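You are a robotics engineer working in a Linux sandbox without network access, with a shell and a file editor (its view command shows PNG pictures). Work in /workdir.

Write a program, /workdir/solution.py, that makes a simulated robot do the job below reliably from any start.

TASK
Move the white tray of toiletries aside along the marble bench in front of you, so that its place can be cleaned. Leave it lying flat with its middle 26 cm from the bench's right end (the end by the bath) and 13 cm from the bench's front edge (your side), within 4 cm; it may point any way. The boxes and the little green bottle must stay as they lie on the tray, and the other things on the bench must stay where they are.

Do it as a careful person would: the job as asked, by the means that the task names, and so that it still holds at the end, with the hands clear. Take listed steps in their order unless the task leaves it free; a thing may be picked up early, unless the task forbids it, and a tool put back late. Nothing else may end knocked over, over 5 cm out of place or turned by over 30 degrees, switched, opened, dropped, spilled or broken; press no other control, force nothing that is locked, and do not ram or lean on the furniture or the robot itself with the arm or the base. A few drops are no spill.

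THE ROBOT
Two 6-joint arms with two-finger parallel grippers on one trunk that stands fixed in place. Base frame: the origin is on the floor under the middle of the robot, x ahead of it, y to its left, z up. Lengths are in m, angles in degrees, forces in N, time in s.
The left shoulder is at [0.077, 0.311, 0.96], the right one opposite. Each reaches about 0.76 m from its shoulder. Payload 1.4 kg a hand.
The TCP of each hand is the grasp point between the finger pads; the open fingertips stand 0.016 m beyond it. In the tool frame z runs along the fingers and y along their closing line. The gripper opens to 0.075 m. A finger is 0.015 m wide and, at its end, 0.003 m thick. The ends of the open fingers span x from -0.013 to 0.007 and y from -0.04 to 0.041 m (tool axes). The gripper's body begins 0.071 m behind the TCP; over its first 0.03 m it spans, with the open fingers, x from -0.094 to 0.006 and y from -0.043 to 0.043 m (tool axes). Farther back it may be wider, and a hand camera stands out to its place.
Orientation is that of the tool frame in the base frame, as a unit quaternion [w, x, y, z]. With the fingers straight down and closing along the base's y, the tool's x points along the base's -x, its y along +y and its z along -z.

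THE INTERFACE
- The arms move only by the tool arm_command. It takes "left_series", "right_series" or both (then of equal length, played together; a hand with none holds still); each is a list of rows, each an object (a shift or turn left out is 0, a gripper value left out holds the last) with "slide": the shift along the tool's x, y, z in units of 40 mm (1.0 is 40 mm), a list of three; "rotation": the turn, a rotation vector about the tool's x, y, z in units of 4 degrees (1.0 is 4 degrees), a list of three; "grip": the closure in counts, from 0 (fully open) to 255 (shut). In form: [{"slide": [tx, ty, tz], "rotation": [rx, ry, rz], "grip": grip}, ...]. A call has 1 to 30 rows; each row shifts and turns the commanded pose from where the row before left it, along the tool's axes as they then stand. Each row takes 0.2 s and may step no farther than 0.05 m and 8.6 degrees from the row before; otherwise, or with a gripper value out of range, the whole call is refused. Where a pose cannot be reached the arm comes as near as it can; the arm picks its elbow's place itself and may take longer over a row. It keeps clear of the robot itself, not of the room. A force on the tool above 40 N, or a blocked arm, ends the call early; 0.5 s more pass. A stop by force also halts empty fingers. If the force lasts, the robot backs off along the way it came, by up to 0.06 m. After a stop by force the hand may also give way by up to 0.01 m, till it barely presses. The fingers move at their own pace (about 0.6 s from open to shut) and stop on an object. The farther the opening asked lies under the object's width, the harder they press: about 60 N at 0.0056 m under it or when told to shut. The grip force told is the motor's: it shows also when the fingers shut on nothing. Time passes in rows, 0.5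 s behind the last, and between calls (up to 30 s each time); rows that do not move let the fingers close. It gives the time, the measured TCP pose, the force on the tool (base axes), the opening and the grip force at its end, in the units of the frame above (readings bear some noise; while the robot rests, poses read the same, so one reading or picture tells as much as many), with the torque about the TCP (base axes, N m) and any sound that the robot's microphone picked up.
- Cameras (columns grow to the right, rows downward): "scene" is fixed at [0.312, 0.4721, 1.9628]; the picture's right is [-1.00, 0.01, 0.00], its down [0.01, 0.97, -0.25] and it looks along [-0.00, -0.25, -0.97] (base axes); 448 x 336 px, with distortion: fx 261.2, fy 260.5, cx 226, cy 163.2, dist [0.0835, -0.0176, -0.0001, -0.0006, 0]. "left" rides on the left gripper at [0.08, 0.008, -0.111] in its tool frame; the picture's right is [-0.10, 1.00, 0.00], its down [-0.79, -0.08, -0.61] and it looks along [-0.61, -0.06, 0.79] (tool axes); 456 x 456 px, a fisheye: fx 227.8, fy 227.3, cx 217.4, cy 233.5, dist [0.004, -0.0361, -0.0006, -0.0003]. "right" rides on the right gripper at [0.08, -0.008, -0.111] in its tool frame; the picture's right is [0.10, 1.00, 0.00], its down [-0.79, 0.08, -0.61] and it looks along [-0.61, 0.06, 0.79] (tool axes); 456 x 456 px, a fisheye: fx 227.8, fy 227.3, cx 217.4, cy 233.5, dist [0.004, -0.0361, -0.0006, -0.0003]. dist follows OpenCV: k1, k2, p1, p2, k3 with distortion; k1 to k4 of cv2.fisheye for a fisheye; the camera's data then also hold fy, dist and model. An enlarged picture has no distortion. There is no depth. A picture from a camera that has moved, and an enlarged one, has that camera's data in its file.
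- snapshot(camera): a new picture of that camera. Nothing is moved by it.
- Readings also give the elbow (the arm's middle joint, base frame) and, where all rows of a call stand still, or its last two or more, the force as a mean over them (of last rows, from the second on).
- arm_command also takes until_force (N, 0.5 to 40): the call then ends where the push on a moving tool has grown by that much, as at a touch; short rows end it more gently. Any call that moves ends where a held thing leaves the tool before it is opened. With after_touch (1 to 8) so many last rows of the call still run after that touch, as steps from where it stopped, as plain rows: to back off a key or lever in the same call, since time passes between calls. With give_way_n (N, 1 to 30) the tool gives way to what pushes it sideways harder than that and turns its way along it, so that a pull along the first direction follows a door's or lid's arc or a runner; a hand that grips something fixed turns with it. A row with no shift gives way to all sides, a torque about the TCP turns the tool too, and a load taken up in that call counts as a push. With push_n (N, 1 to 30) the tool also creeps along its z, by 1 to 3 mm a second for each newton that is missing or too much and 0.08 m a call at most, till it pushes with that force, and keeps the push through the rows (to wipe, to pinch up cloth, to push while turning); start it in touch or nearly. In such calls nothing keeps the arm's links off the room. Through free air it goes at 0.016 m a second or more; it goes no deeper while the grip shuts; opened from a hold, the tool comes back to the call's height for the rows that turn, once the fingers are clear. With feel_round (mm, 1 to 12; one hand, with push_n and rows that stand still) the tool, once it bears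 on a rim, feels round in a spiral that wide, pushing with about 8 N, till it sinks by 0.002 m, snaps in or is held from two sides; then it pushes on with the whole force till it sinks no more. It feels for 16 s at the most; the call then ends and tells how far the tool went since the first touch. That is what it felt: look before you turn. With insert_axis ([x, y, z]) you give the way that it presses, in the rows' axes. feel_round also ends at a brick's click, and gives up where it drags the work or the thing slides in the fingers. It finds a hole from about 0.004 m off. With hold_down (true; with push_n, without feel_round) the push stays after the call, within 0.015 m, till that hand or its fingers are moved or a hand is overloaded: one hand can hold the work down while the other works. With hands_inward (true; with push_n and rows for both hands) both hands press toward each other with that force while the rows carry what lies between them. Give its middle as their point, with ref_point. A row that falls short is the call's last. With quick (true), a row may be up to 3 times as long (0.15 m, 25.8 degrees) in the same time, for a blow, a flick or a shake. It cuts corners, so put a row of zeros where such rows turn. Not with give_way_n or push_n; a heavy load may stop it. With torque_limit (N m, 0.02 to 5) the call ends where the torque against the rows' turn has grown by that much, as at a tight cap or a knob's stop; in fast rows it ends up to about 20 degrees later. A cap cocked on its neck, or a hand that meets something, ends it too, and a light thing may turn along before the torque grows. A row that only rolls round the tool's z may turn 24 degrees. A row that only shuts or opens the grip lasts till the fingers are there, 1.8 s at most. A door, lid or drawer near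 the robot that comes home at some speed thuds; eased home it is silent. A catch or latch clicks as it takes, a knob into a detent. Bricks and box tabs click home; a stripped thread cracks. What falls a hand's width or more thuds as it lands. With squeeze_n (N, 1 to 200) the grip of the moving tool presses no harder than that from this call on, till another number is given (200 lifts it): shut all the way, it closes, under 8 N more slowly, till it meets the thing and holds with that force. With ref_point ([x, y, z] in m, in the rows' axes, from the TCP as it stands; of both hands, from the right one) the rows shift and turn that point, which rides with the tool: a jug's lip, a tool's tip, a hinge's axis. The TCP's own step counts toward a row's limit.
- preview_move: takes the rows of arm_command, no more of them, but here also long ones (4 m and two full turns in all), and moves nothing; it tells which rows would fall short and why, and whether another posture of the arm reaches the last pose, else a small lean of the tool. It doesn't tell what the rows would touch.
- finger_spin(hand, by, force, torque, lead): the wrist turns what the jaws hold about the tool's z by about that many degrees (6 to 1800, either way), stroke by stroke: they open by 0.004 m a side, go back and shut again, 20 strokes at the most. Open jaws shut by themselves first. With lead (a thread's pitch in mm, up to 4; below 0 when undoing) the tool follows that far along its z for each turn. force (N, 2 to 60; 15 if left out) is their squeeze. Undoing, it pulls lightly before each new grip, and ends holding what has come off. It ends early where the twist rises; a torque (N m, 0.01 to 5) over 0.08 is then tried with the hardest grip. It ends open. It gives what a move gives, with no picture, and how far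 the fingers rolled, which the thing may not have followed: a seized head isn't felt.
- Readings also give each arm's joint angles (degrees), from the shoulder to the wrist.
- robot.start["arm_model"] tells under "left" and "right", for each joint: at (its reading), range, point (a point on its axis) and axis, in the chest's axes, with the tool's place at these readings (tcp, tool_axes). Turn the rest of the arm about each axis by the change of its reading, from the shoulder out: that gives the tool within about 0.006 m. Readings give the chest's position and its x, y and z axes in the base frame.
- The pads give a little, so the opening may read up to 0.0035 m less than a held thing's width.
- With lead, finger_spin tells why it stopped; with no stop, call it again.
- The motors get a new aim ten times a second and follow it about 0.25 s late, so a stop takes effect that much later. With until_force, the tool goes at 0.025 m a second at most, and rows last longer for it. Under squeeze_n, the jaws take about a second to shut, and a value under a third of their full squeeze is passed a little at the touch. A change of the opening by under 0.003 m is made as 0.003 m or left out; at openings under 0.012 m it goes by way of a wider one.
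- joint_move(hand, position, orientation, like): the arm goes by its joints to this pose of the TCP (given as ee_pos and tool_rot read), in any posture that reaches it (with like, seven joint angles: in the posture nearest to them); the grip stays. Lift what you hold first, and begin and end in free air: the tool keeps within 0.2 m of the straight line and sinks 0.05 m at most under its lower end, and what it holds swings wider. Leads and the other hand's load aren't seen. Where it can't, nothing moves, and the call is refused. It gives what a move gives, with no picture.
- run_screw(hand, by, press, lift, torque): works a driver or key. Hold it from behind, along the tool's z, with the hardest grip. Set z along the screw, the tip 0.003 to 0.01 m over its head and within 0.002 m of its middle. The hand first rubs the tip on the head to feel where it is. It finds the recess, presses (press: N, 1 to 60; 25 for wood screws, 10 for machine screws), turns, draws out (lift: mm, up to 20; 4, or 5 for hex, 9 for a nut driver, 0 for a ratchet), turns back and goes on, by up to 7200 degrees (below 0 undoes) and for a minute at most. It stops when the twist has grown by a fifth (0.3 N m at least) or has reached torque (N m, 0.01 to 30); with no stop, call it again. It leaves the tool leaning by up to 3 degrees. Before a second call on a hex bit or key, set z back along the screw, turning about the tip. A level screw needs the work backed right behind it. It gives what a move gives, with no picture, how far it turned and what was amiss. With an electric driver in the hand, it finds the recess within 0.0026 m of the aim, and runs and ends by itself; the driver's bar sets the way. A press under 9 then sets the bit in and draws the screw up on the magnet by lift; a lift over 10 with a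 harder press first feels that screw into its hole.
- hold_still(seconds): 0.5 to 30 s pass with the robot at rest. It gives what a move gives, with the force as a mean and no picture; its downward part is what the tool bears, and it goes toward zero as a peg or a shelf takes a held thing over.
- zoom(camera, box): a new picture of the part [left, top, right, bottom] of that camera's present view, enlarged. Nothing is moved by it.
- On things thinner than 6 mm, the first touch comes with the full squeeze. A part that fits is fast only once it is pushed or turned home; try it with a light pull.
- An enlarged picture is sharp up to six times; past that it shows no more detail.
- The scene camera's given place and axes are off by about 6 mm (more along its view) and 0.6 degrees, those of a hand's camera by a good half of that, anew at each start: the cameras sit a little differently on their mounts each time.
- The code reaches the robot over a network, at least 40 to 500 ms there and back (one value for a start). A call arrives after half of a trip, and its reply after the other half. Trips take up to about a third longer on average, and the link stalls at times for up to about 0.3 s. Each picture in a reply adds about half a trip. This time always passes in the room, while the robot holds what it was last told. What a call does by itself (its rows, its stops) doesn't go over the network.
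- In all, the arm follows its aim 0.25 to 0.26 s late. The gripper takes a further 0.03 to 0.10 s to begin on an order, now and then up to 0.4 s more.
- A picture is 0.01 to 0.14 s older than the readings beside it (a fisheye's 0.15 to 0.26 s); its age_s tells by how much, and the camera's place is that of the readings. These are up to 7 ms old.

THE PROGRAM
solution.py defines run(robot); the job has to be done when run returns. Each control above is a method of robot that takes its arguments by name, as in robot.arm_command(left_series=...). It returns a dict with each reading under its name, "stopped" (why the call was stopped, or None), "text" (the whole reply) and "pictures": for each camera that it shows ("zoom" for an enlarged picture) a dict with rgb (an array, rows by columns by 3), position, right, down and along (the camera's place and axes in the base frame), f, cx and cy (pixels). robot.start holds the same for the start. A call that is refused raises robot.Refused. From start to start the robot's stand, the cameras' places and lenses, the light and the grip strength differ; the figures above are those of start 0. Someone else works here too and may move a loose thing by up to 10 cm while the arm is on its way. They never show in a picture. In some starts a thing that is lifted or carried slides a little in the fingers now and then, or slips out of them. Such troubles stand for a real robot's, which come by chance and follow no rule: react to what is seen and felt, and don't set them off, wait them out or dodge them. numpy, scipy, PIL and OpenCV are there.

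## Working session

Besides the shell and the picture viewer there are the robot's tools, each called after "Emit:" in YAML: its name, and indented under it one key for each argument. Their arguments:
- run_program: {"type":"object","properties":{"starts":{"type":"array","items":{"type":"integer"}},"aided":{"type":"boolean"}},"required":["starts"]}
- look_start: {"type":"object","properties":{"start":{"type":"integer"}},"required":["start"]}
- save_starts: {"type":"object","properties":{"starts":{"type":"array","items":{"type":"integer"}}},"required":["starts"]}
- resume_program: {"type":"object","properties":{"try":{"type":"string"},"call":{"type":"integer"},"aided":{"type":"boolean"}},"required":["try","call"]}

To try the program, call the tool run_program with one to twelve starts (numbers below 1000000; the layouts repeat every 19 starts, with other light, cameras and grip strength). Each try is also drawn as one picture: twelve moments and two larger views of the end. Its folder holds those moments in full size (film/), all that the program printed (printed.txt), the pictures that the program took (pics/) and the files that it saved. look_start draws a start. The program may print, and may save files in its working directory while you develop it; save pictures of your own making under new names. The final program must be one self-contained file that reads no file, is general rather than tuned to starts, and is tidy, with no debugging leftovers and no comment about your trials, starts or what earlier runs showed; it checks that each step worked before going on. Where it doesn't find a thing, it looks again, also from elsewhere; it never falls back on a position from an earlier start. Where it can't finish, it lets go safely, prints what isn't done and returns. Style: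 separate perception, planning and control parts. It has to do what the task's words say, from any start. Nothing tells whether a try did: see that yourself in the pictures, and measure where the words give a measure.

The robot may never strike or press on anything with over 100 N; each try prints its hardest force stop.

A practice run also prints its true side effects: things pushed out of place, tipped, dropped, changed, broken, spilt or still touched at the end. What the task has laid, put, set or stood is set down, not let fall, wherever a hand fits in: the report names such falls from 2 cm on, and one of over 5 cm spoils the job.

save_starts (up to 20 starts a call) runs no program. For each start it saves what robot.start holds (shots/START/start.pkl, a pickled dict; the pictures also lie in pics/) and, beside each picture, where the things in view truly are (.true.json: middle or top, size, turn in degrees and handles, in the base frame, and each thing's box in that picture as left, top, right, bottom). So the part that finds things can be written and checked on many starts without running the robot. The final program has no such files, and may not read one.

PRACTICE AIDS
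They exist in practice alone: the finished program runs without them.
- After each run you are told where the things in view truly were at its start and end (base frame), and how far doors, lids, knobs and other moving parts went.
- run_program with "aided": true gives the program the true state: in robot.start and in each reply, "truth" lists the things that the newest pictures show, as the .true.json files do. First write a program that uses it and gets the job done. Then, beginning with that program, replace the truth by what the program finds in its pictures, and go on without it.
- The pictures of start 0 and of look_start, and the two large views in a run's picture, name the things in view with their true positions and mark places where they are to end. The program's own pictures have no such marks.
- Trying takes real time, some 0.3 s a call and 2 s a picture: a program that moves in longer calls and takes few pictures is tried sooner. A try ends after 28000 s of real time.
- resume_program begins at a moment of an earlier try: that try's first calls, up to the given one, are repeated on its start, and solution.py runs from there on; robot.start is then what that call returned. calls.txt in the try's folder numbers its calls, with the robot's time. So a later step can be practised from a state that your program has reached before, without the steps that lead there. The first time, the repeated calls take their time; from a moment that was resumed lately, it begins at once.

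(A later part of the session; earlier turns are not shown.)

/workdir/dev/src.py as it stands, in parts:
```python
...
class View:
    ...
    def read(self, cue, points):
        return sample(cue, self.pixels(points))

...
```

```bash
cd /workdir && md5sum solution.py dev/src.py && wc -l solution.py && python -c "import ast;ast.parse(open('solution.py').read());print('ok')" && grep -nE "truth|open\(|pickle|imwrite|\.save\(|start [0-9]|trial|debug" solution.py; ls runs | tail -15; cat solution.py
```

```text
3e1d96f2bdaf1a5a5828346a1182cab2  solution.py
3e1d96f2bdaf1a5a5828346a1182cab2  dev/src.py
673 solution.py
ok
020_start334
020_start340
020_start359
020_start361
020_start370
021_start1000
021_start1001
021_start1002
021_start1003
021_start1004
021_start1005
021_start1006
021_start1007
021_start1008
021_start1009
"""Slides the tray of toiletries along the bench to the place that the task names.

The scene camera finds the tray and the bench's front right corner, and the right hand's camera
locates the tray's right rim. The fingers feel their way down astride that rim, pinch it lightly and
draw the tray over the bench in short legs, so that it stays flat. Each leg is checked by sight.

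Lengths are in metres and angles in degrees.
"""

from contextlib import suppress
from dataclasses import dataclass

import cv2
import numpy as np
from scipy.ndimage import gaussian_filter1d
from scipy.optimize import least_squares
from scipy.spatial.transform import Rotation

# The task.
GOAL_FROM_FRONT = 0.13
GOAL_FROM_END = 0.26
GOAL_TOLERANCE = 0.04

# The tray's shape. Its frame lies in the middle of its underside, with y along its length.
TRAY_LENGTH = 0.284
TRAY_WIDTH = 0.178
TRAY_HEIGHT = 0.016
TRAY_CORNER = 0.028
TRAY_RIM = 0.0035
TRAY_FLARE = 15.0

UP = np.array([0.0, 0.0, 1.0])


# ----------------------------------------------------------------------------------------------
# Geometry
# ----------------------------------------------------------------------------------------------


def turn(axes, degrees):
    return Rotation.from_euler(axes, degrees, degrees=True)


@dataclass(frozen=True)
class Pose:
    position: np.ndarray
    rotation: Rotation

    @classmethod
    def at(cls, x=0.0, y=0.0, z=0.0, yaw=0.0):
        return cls(np.array([x, y, z], float), turn("z", yaw))

    def apply(self, points):
        return np.asarray(points, float) @ self.rotation.as_matrix().T + self.position

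    def inverse(self):
        back = self.rotation.inv()
        return Pose(-back.apply(self.position), back)

    def __mul__(self, other):
        return Pose(self.apply(other.position), self.rotation * other.rotation)

    def shifted(self, by):
        return Pose(self.position + by, self.rotation)

    def turned(self, rotation, about):
        return Pose(about + rotation.apply(self.position - about), rotation * self.rotation)

    def toward(self, other, share):
        spin = Rotation.from_rotvec(share * (self.rotation.inv() * other.rotation).as_rotvec())
        return Pose(self.position + share * (other.position - self.position), self.rotation * spin)

    def levelled(self):
        return Pose.at(*self.position, self.yaw)

    def distance(self, other):
        return float(np.linalg.norm(other.position - self.position))

    def angle(self, other):
        return float(np.degrees((self.rotation.inv() * other.rotation).magnitude()))

    @property
    def yaw(self):
        ahead = self.rotation.apply([1.0, 0.0, 0.0])
        return float(np.degrees(np.arctan2(ahead[1], ahead[0])))


def plane_grid(frame, xs, ys, height=0.0):
    """Points of a frame's plane, with its x down the rows and its y along the columns."""
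    x, y = np.meshgrid(xs, ys, indexing="ij")
    return frame.apply(np.stack([x, y, np.full_like(x, height)], axis=-1))


def tray_outline(spacing):
    """Points round the rim's outer edge in the tray's frame, and their outward normals."""
    inner = np.array([TRAY_WIDTH, TRAY_LENGTH]) / 2 - TRAY_CORNER
    corners = inner * np.array([[1, 1], [-1, 1], [-1, -1], [1, -1]])
    centres, quarters = [], []
    for i, corner in enumerate(corners):
        count = round(np.pi / 2 * TRAY_CORNER / spacing)
        centres += [corner] * count
        quarters += list(i + (np.arange(count) + 0.5) / count)
        side = corners[(i + 1) % 4] - corner
        count = round(np.linalg.norm(side) / spacing)
        centres += [corner + side * (j + 0.5) / count for j in range(count)]
        quarters += [i + 1] * count
    angles = np.array(quarters) * np.pi / 2
    normals = np.column_stack([np.cos(angles), np.sin(angles), np.zeros(len(angles))])
    points = np.column_stack([centres, np.full(len(angles), TRAY_HEIGHT)]) + TRAY_CORNER * normals
    return points, normals


# ----------------------------------------------------------------------------------------------
# Perception
# ----------------------------------------------------------------------------------------------

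# Which of a pose's x, y, z and turns about x, y, z a fit may change.
ON_THE_BENCH = [0, 1, 5]
LEVEL = [0, 1, 2, 5]
ANY_WAY = [0, 1, 2, 3, 4, 5]

# The share of the rim that has to fit: to measure the bench by it, in a free view, and where some of it is hidden.
CLEAR_RIM = 0.75
WHOLE_RIM = 0.65
PART_OF_RIM = 0.5


def sample(cue, pixels):
    """A cue's values at a grid of pixels; NaN outside the picture."""
    return cv2.remap(cue, pixels.astype(np.float32), None, cv2.INTER_LINEAR, borderValue=np.nan)


class View:
    """A camera's picture as logarithmic cues, which don't depend on exposure or colour cast."""

    def __init__(self, picture):
        self.picture = picture
        self.fisheye = picture.get("model") == "fisheye"
        self.position = np.asarray(picture["position"], float)
        self.axes = np.array([picture[name] for name in ("right", "down", "along")], float)
        log = np.log(cv2.GaussianBlur(picture["rgb"].astype(np.float32), (0, 0), 0.7) + 8.0)
        brightness = log.mean(axis=2)
        blueness = log[..., 2] - log[..., :2].mean(axis=2)
        white = brightness >= np.percentile(brightness, 85)
        self.brightness = brightness - np.median(brightness[white])
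        self.blueness = blueness - np.median(blueness[white])
        pale = (self.brightness > -1.3) & (np.abs(self.blueness) < 0.3)
        self.pale_blueness = np.where(pale, self.blueness, np.float32("nan"))

    def pixels(self, points):
        """Where points of the base frame show in the picture."""
        picture = self.picture
        x, y, z = np.moveaxis((points - self.position) @ self.axes.T, -1, 0)
        k = picture["dist"]
        if self.fisheye:
            radius = np.hypot(x, y) + 1e-9
            angle = np.arctan2(radius, z)
            scale = angle * np.polyval([k[3], k[2], k[1], k[0], 1.0], angle**2) / radius
            u, v, seen = x * scale, y * scale, angle < 1.3
        else:
            x, y = x / np.maximum(z, 1e-6), y / np.maximum(z, 1e-6)
            r2 = x * x + y * y
            scale = np.polyval([k[4], k[1], k[0], 1.0], r2)
            u = x * scale + 2 * k[2] * x * y + k[3] * (r2 + 2 * x * x)
            v = y * scale + 2 * k[3] * x * y + k[2] * (r2 + 2 * y * y)
            seen = r2 < 2.0
        pixels = np.stack([picture["f"] * u + picture["cx"], picture["fy"] * v + picture["cy"]], axis=-1)
        return np.where(seen[..., None], pixels, -1000.0)

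    def read(self, cue, points):
        return sample(cue, self.pixels(points))

    def white_at(self, points):
        """Whether it is bright enough there for the bench or the tray. A hand's camera sees deeper shadows."""
        return self.read(self.brightness, points) > (-1.2 if self.fisheye else -0.7)


def rough_trays(view, planes, span, yaws, cell=0.005):
    """For each plane, where within the span the tray's outline matches best; the best first."""
    reach = int(np.hypot(TRAY_LENGTH, TRAY_WIDTH) / 2 / cell) + 1
    points, normals = tray_outline(cell)
    templates = np.zeros((len(yaws), 2 * reach + 1, 2 * reach + 1, 2), np.float32)
    for template, yaw in zip(templates, yaws):
        cells = np.round(turn("z", yaw).apply(points - TRAY_RIM * normals)[:, :2] / cell).astype(int) + reach
        np.add.at(template, tuple(cells.T), -turn("z", yaw).apply(normals)[:, :2])
    xs, ys = (np.arange(-int(half / cell) - reach, int(half / cell) + reach + 1) * cell for half in span)
    found = []
    for plane in planes:
        grid = plane_grid(plane, xs, ys, TRAY_HEIGHT)
        blueness = np.where(view.white_at(grid), view.read(view.pale_blueness, grid), np.nan)
        slope = np.nan_to_num(np.stack(np.gradient(blueness), axis=-1))
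        slope /= np.linalg.norm(slope, axis=-1, keepdims=True) + 0.015
        slope = cv2.GaussianBlur(slope.astype(np.float32), (0, 0), 1.0)
        match = np.array([cv2.matchTemplate(slope, template, cv2.TM_CCORR) for template in templates])
        k, i, j = np.unravel_index(match.argmax(), match.shape)
        found.append((match[k, i, j], plane * Pose.at(xs[i + reach], ys[j + reach], yaw=yaws[k])))
    return [pose for _, pose in sorted(found, key=lambda entry: -entry[0])]


def find_drops(cue, at, across, reach, least):
    """Searches across an outline for a drop of the cue: its offset in pixels, and whether there is one."""
    steps = np.arange(-reach - 3, reach + 3.25, 0.5)
    profile = sample(cue, at[:, None] + steps[None, :, None] * across[:, None])
    drop = np.nan_to_num(-gaussian_filter1d(profile, 1.4, axis=1, order=1, truncate=2.5) / 0.5)
    peak = np.zeros(drop.shape, bool)
    peak[:, 1:-1] = (drop[:, 1:-1] >= drop[:, :-2]) & (drop[:, 1:-1] > np.maximum(drop[:, 2:], least))
    merit = np.where(peak, np.minimum(drop, 5 * least), 0.0) * np.exp(-0.5 * (steps / reach) ** 2)
    best = np.clip(merit.argmax(axis=1), 1, len(steps) - 2)
    before, top, after = (drop[np.arange(len(at)), best + i] for i in (-1, 0, 1))
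    between = np.clip((after - before) / np.maximum(2 * top - before - after, 1e-9), -1, 1)
    return steps[best] + 0.25 * between, peak.any(axis=1)


def rim_edges(view, tray, reach, use_shade):
    """Matches points of the rim to edges in the picture.

    The tray is bluer than the bench. Where its shaded outer wall faces the camera, the rim also ends
    in a drop of brightness, which is sharper but only safe to use once the fit is close.
    """
    rim, normals = tray_outline(0.007)
    sight = tray.inverse().apply(view.position) - rim
    shaded = use_shade & (np.sum(sight * normals, axis=1) > 0.15 * np.linalg.norm(sight, axis=1))
    points = rim - np.where(shaded, 0.0, TRAY_RIM)[:, None] * normals
    at = view.pixels(tray.apply(points))
    along = view.pixels(tray.apply(points + 0.001 * np.cross(UP, normals))) - at
    across = np.column_stack([-along[:, 1], along[:, 0]]) / (np.linalg.norm(along, axis=1, keepdims=True) + 1e-9)
    by_shade, darkens = find_drops(view.brightness, at, across, reach, 0.03)
    by_colour, coloured = find_drops(view.pale_blueness, at, across, reach, 0.006)
    on_bench = view.white_at(tray.apply(rim + 0.012 * normals)[None])[0]
    offset, found = np.where(shaded, by_shade, by_colour), np.where(shaded, darkens, coloured & on_bench)
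    return points, across, offset, found


def fit_tray(view, rough, free):
    """Draws a rough pose onto the rim in the picture: the pose, and the share of the rim that fits."""

    def moved(values):
        change = np.zeros(6)
        change[free] = values
        return Pose(rough.position + 0.01 * change[:3], Rotation.from_rotvec(0.05 * change[3:]) * rough.rotation)

    def misfit(values, points, edges, across):
        distance = np.sum((view.pixels(moved(values).apply(points)) - edges) * across, axis=1)
        return np.concatenate([distance, 0.3 * values])

    if view.fisheye:
        passes = [(6, False), (4, False), (5, True), (3, True), (2, True)]
    else:
        passes = [(3, False), (2, False), (2, False)]
    values = np.zeros(len(free))
    for reach, use_shade in passes:
        points, across, offset, found = rim_edges(view, moved(values), reach, use_shade)
        edges = view.pixels(moved(values).apply(points)) + offset[:, None] * across
        matches = (points[found], edges[found], across[found])
        values = least_squares(misfit, values, args=matches, loss="cauchy", f_scale=reach / 4).x
    _, _, offset, found = rim_edges(view, moved(values), 2, view.fisheye)
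    return moved(values), float(np.mean(found & (np.abs(offset) < 1.0)))


def best_tray(view, roughs, free, least_share):
    tray, share = max((fit_tray(view, rough, free) for rough in roughs), key=lambda fit: fit[1])
    return tray if share >= least_share else None


def search_tray(view, least_share=WHOLE_RIM):
    """The tray anywhere within the arms' reach, on a top of any usual height; None if it doesn't show."""
    planes = [Pose.at(0.5, 0.0, height) for height in np.arange(0.65, 0.96, 0.05)]
    roughs = rough_trays(view, planes, (0.3, 0.55), np.arange(-90, 90, 5))
    return best_tray(view, roughs[:5], ANY_WAY if view.fisheye else LEVEL, least_share)


def track_tray(view, expected):
    """The tray near where it is expected, in the fixed camera's view; None if it doesn't show."""
    roughs = rough_trays(view, [expected], (0.16, 0.16), np.arange(-48, 49, 3))
    return best_tray(view, roughs, ON_THE_BENCH, PART_OF_RIM)


def tray_from_hand(view, expected, least_share):
    """The tray as a hand's camera sees it; None if it doesn't show.

    The hand's readings are some degrees off, so the tray seems to lean. A grasp that is planned on this
    apparent pose makes up for that error, the better the nearer the hand is to it.
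    """
    leans = [turn("xy", [a, b]) for a in range(-6, 7, 3) for b in range(-6, 7, 3)]
    planes = [expected.turned(lean, view.position) for lean in leans]
    roughs = rough_trays(view, planes, (0.14, 0.14), np.arange(-40, 41, 5))
    return best_tray(view, roughs[:8], ANY_WAY, least_share)


def bench_colour(view, tray):
    """The brightness and blueness of the bench's top round the tray."""
    rim, normals = tray_outline(0.01)
    ring = tray.apply(rim - TRAY_HEIGHT * UP + np.array([0.015, 0.025, 0.035])[:, None, None] * normals)
    brightness, blueness = view.read(view.brightness, ring), view.read(view.blueness, ring)
    lit = brightness >= np.nanpercentile(brightness, 40)
    return np.median(brightness[lit]), np.median(blueness[lit])


def edge_evidence(view, colour, frame, places, along, darkest):
    """For lines x = place of a frame: at each point along them, how much it looks like the bench's edge.

    The bench lies on the side of greater x. Where what lies beyond is darker than the bench by more than
    darkest, it is taken for an arm that hides the edge.
    """
    grid = plane_grid(frame, places, along)
    brightness = view.read(view.brightness, grid) - colour[0]
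    blueness = view.read(view.blueness, grid) - colour[1]

    def beside(values, rows):
        return np.roll(values, -rows, axis=0)

    step = np.maximum(beside(brightness, 2) - beside(brightness, -2), 0.0) / 0.2
    step += np.abs(beside(blueness, 2) - beside(blueness, -2)) / 0.06
    marble = np.exp(-((blueness / 0.05) ** 2) - (brightness / 0.6) ** 4)
    inside = np.mean([beside(marble, rows) for rows in (3, 6, 9)], axis=0)
    evidence = np.nan_to_num(inside * (beside(brightness, -4) > -darkest) * step**2 / (step**2 + 1.0))
    evidence[:4] = evidence[-9:] = 0.0
    return evidence


def first_edge(places, scores, least):
    """The first clear edge on the way out from the tray; None if there is none, or a faint one comes before it."""
    clear = places[scores >= least]
    if not len(clear):
        return None
    near, before = np.abs(places - clear.max()) < 0.03, places >= clear.max() + 0.03
    top = scores[near].max()
    if np.any(scores[before] > top / 2):
        return None
    return float(np.average(places[near], weights=np.maximum(scores[near] - 0.7 * top, 0.0)))


def find_bench(views, tray):
    """The bench's front right corner, with x to the back and y to the left; None if it doesn't show.

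    The views are of one camera in one place: what an arm hides in one may show in another.
    """
    colours = [bench_colour(view, tray) for view in views]

    def line_scores(frame, places, along, darkest):
        evidence = [edge_evidence(view, colour, frame, places, along, darkest) for view, colour in zip(views, colours)]
        return np.max(evidence, axis=0).mean(axis=1)

    places = np.arange(-0.35, 0.0, 0.003)
    frames = [tray * Pose.at(yaw=yaw - tray.yaw) for yaw in np.arange(-20, 20.1, 0.5)]
    fronts = [line_scores(frame, places, np.arange(-0.45, 0.45, 0.01), np.inf) for frame in frames]
    best = int(np.argmax(np.max(fronts, axis=1)))
    front = first_edge(places, fronts[best], 0.35)
    if front is None:
        return None
    on_front = frames[best] * Pose.at(x=front)
    places = np.arange(-1.0, -TRAY_LENGTH / 2, 0.003)
    ends = line_scores(on_front * Pose.at(yaw=90), places, -np.arange(0.01, 0.28, 0.005), 0.8)
    end = first_edge(places, ends, 0.25)
    return None if end is None else on_front * Pose.at(y=end)


def layout_from_hand(view, tray):
    """The tray and the bench's corner by a hand's camera, tied to the tray's pose if that is already known."""
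    seen = tray_from_hand(view, tray, CLEAR_RIM) if tray else search_tray(view, CLEAR_RIM)
    corner = seen and find_bench([view], seen)
    if not corner:
        return tray, None
    tray = tray or seen.levelled()
    return tray, tray * seen.inverse() * corner


# ----------------------------------------------------------------------------------------------
# Planning
# ----------------------------------------------------------------------------------------------

PINCH_HEIGHT = 0.019  # of the TCP over the bench, with the fingertips on the tray's floor
RIGHT_RIM = np.array([0.0, -TRAY_LENGTH / 2, 0.0])  # in the tray's frame
GRASP_STYLES = ((32, 0.0), (36, -0.015), (40, -0.03), (42, -0.045))  # forward lean, place along the rim
VIEWPOINTS = np.array([[-0.05, -0.03, 0.10], [-0.07, 0.0, 0.13], [-0.10, -0.04, 0.15]])  # from the grasp
HOVER = 0.035  # over the grasp, where the fingertips clear the rim and the boxes
LONG_LEG = 0.15
SHORT_LEG = 0.04


def leaning(forward, left):
    """The tool's orientation with the fingers pointing down and that far forward and left, closing sideways."""
    return turn("x", left) * turn("y", 180 - forward)


LOOKOUTS = (
    Pose(np.array([0.42, -0.12, 1.0]), leaning(20, 0)),
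    Pose(np.array([0.42, -0.22, 1.02]), leaning(20, 0)),
    Pose(np.array([0.42, 0.0, 1.0]), leaning(25, 10)),
)


def rim_grasps(tray):
    """Pinches on the right rim with the fingers along its sloping wall; later ones need less reach."""
    return [
        tray * Pose(RIGHT_RIM + [along, -0.003, PINCH_HEIGHT], leaning(forward, TRAY_FLARE))
        for forward, along in GRASP_STYLES
    ]


def rim_gap(tray, other):
    """How far apart on the bench two poses put the right rim."""
    return float(np.linalg.norm((tray.apply(RIGHT_RIM) - other.apply(RIGHT_RIM))[:2]))


def goal_miss(tray, bench):
    """How far the tray's middle lies from the goal."""
    x, y, _ = bench.inverse().apply(tray.position)
    return float(np.hypot(x - GOAL_FROM_FRONT, y - GOAL_FROM_END))


def next_stop(tray, bench):
    """Where the tray is to go next.

    It is first brought square and into line with the goal, since things stand behind that line. The last
    corrections only put its middle right.
    """
    here = bench.inverse() * tray
    x, y, _ = here.position
    if goal_miss(tray, bench) < SHORT_LEG and abs(here.yaw) < 10:
        return bench * Pose.at(GOAL_FROM_FRONT, GOAL_FROM_END, yaw=here.yaw)
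    leg = LONG_LEG if abs(x - GOAL_FROM_FRONT) < 0.02 and abs(here.yaw) < 8 else SHORT_LEG
    return bench * Pose.at(GOAL_FROM_FRONT, y + np.clip(GOAL_FROM_END - y, -leg, leg))


def drawing_pose(hand, tray, stop):
    """Where a hand that holds the right rim has to go, to bring the tray to the stop."""
    shift = (stop.apply(RIGHT_RIM) - tray.apply(RIGHT_RIM)) * [1.0, 1.0, 0.0]
    return hand.turned(turn("z", stop.yaw - tray.yaw), hand.position).shifted(shift)


# ----------------------------------------------------------------------------------------------
# Control
# ----------------------------------------------------------------------------------------------

ROW_TIME = 0.2
ROWS_PER_CALL = 30
FULL_OPENING = 0.075
ASTRIDE_OPENING = 0.048
RELEASE_OPENING = 0.03
RIM_OPENINGS = (0.002, 0.010)  # between which the fingers hold the tray's wall
PINCH_FORCE = 15.0  # N; too light to lever the tray off the bench
FREE_SPEED = 0.12
GENTLE_SPEED = 0.04
FEEL_STEP = 0.005
FRICTION_LAG = 0.012  # how far the joints' friction alone may hold the hand back
PRELOAD = 0.007  # how far the aim stays under the hand, so that the soft arm keeps the tray flat
LEFT_HAND_ASIDE = 0.42
ATTEMPTS = (0.0, 0.0, -0.008, 0.008, -0.004, 0.004)  # how far left of the planned grasp each one aims
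LEGS = 14


class Setback(Exception):
    """A step didn't work out; the job can be taken up again after letting go."""


class GiveUp(Exception):
    """The job can't be finished."""


def row_between(start, end):
    step = start.inverse() * end
    return {"slide": (step.position / 0.04).tolist(), "rotation": (step.rotation.as_rotvec(degrees=True) / 4).tolist()}


def grip_counts(opening):
    return int(round(255 * (1 - opening / FULL_OPENING)))


class Hand:
    """One arm. Rows move its aim, which the soft joints trail, so both aim and measured pose are kept."""

    def __init__(self, robot, side):
        self.robot = robot
        self.side = side
        self.reading = robot.start
        self.aim = self.pose

    @property
    def pose(self):
        w, x, y, z = self.reading[f"{self.side}_tool_rot"]
        return Pose(np.array(self.reading[f"{self.side}_ee_pos"], float), Rotation.from_quat([x, y, z, w]))

    @property
    def opening(self):
        return self.reading[f"{self.side}_width"]

    def play(self, rows, **options):
        for first in range(0, len(rows), ROWS_PER_CALL):
            series = {f"{self.side}_series": rows[first : first + ROWS_PER_CALL]}
            self.reading = self.robot.arm_command(**series, **options)
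            if self.reading["stopped"] or "out of reach" in self.reading["text"]:
                self.aim = self.pose
                raise Setback(self.reading["stopped"] or f"the {self.side} hand fell short")

    def move(self, target, speed=FREE_SPEED, opening=None):
        """Goes straight to a pose, starting and ending softly."""
        start, self.aim = self.aim, target
        count = int(np.ceil(max(start.distance(target) / (speed * ROW_TIME), start.angle(target) / (40 * speed), 1)))
        poses = [start.toward(target, share) for share in (1 - np.cos(np.linspace(0, np.pi, count + 1))) / 2]
        rows = [row_between(a, b) for a, b in zip(poses, poses[1:])] + [{}]
        if opening is not None:
            rows[0]["grip"] = grip_counts(opening)
        self.play(rows)

    def ease_fingers(self, opening):
        """Opens or closes the fingers slowly, so that they don't jolt what they meet."""
        count = max(1, int(abs(opening - self.opening) / 0.003))
        self.play([{"grip": grip_counts(width)} for width in np.linspace(self.opening, opening, count + 1)[1:]])

    def squeeze(self, force):
        self.play([{"grip": grip_counts(0.0)}] * 2, squeeze_n=force)

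    def reaches(self, *poses):
        rows = [row_between(a, b) for a, b in zip((self.aim,) + poses, poses)]
        return "fall short" not in self.robot.preview_move(**{f"{self.side}_series": rows})["text"]

    def feel_down(self, depth):
        """Steps down till the hand no longer follows its aim; joint friction makes the force too unsure for this."""
        heights = [self.pose.position[2]]
        for _ in range(int(depth / FEEL_STEP)):
            self.move(self.aim.shifted(-FEEL_STEP * UP), GENTLE_SPEED)
            heights.append(self.pose.position[2])
            stalled = len(heights) > 2 and heights[-3] - heights[-1] < 0.7 * FEEL_STEP
            if stalled and heights[-1] - self.aim.position[2] > FRICTION_LAG:
                return
        raise Setback("the fingers didn't meet the bench")


class TrayMover:
    """Does the job. The poses of tray and bench are kept as the scene camera sees them."""

    def __init__(self, robot):
        self.robot = robot
        self.left = Hand(robot, "left")
        self.right = Hand(robot, "right")
        self.tray = None
        self.bench = None
        self.scenes = []

    def view(self, camera):
        return View(self.robot.snapshot(camera=camera)["pictures"][camera])

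    def do_job(self):
        """Gives how far from the goal the tray is left."""
        self.clear_left_hand()
        self.survey()
        for aside in ATTEMPTS:
            if goal_miss(self.tray, self.bench) < GOAL_TOLERANCE / 2:
                break
            try:
                self.pinch_rim(self.approach().shifted([0.0, aside, 0.0]))
                self.slide()
            except Setback as setback:
                print(f"Starting over: {setback}.")
            self.let_go()
            if self.track(self.tray) is None:
                self.survey()
        return goal_miss(self.tray, self.bench)

    def clear_left_hand(self):
        gap = LEFT_HAND_ASIDE - self.left.pose.position[1]
        if gap > 0.05:
            self.left.move(self.left.aim.shifted([-0.03, gap, 0.0]))

    def survey(self):
        """Finds the tray and the bench's corner: with the scene camera, else with the hand's from some lookouts."""
        self.scenes = []
        for lookout in (None,) + LOOKOUTS:
            if lookout:
                self.right.move(lookout, opening=ASTRIDE_OPENING)
            self.scenes.append(self.view("scene"))
            tray = search_tray(self.scenes[-1])
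            bench = tray and find_bench(self.scenes, tray)
            if lookout and not bench:
                tray, bench = layout_from_hand(self.view("right"), tray)
            if bench:
                self.tray, self.bench = tray, bench
                return
        raise GiveUp("the tray or the bench's corner wasn't found")

    def confirm_bench(self):
        """Looks at the bench's corner again, now that the arm hides another part of it."""
        self.bench = find_bench(self.scenes + [self.view("scene")], self.tray) or self.bench

    def track(self, expected):
        """Looks for the tray near a pose. Gives how far from there its right rim is, or None if it doesn't show."""
        seen = track_tray(self.view("scene"), expected)
        self.tray = seen or expected
        return seen and rim_gap(seen, expected)

    def check_unmoved(self, by):
        if (self.track(self.tray) or 0.0) > by:
            raise Setback("the tray has moved")

    def choose_grasp(self, tray):
        """The first grasp that the arm reaches with some length to spare."""
        for grasp in rim_grasps(tray):
            if self.right.reaches(grasp.shifted(VIEWPOINTS[0]), grasp.shifted([0.015, 0.015, HOVER]), grasp):
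                return grasp
        raise GiveUp("the tray's rim is out of reach")

    def sight_tray(self):
        """Takes the hand's camera to where it sees the whole tray. Gives the tray as it appears from there."""
        rough = self.choose_grasp(self.tray)
        for viewpoint in VIEWPOINTS:
            self.right.move(rough.shifted(viewpoint), opening=ASTRIDE_OPENING)
            self.check_unmoved(0.03)
            seen = tray_from_hand(self.view("right"), self.tray, WHOLE_RIM)
            if seen and rim_gap(seen, self.tray) < 0.06:
                return seen
        raise Setback("the hand's camera didn't find the tray where it was")

    def approach(self):
        """Brings the open fingers just over the rim and looks once more from there. Gives the grasp."""
        seen = self.sight_tray()
        self.confirm_bench()
        grasp = self.choose_grasp(seen)
        self.right.move(grasp.shifted(HOVER * UP), 2 * GENTLE_SPEED)
        self.check_unmoved(0.008)
        close = tray_from_hand(self.view("right"), seen, PART_OF_RIM)
        return close * seen.inverse() * grasp if close and rim_gap(close, seen) < 0.02 else grasp

    def pinch_rim(self, grasp):
        hand = self.right
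        hand.move(grasp.shifted(0.012 * UP), GENTLE_SPEED)
        hand.feel_down(0.05)
        if hand.pose.position[2] > grasp.position[2] + TRAY_HEIGHT:
            raise Setback("the fingers came down on something")
        self.check_unmoved(0.008)
        hand.ease_fingers(0.0125)
        hand.squeeze(PINCH_FORCE)
        self.check_hold()
        hand.move(hand.aim.shifted((hand.pose.position[2] - PRELOAD - hand.aim.position[2]) * UP), GENTLE_SPEED)

    def check_hold(self):
        if not RIM_OPENINGS[0] < self.right.opening < RIM_OPENINGS[1]:
            raise Setback("the fingers don't hold the rim")

    def slide(self):
        hand = self.right
        for _ in range(LEGS):
            if goal_miss(self.tray, self.bench) < GOAL_TOLERANCE / 5:
                return
            stop = next_stop(self.tray, self.bench)
            hand.move(drawing_pose(hand.aim, self.tray, stop), GENTLE_SPEED)
            self.check_hold()
            if (self.track(stop) or 0.0) > 0.05:
                raise Setback("the tray doesn't follow the hand")

    def let_go(self):
        """Takes the strain off the arm, so that it doesn't spring against the tray, opens and draws back."""
        hand = self.right
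        if hand.pose.position[2] > self.tray.position[2] + 0.09:
            return
        hand.move(Pose(hand.pose.position, hand.aim.rotation), GENTLE_SPEED)
        hand.ease_fingers(RELEASE_OPENING)
        hand.move(hand.aim * Pose.at(z=-0.04), GENTLE_SPEED)
        hand.move(hand.aim * Pose.at(z=-0.12))


def run(robot):
    mover = TrayMover(robot)
    try:
        miss = mover.do_job()
    except (GiveUp, Setback, robot.Refused) as trouble:
        print(f"Not done, the tray isn't known to be in its place: {trouble}.")
        if mover.tray:
            with suppress(Setback, robot.Refused):
                mover.let_go()
        return
    verdict = "Done" if miss < GOAL_TOLERANCE else "Not done"
    print(f"{verdict}: the tray's middle lies {100 * miss:.1f} cm from its place.")
```

View /workdir/runs/021_start1006/film.png

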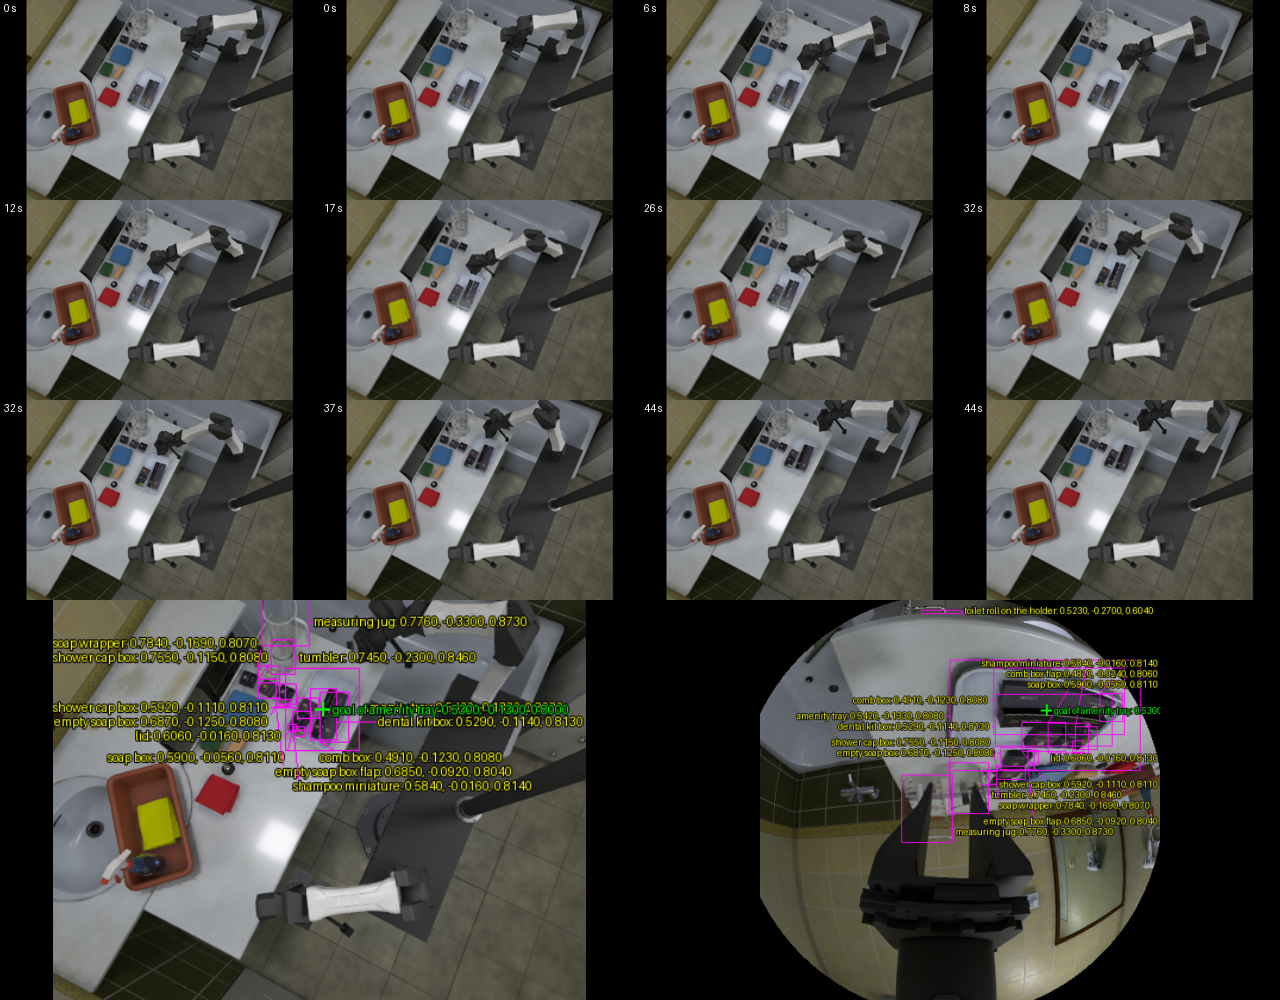

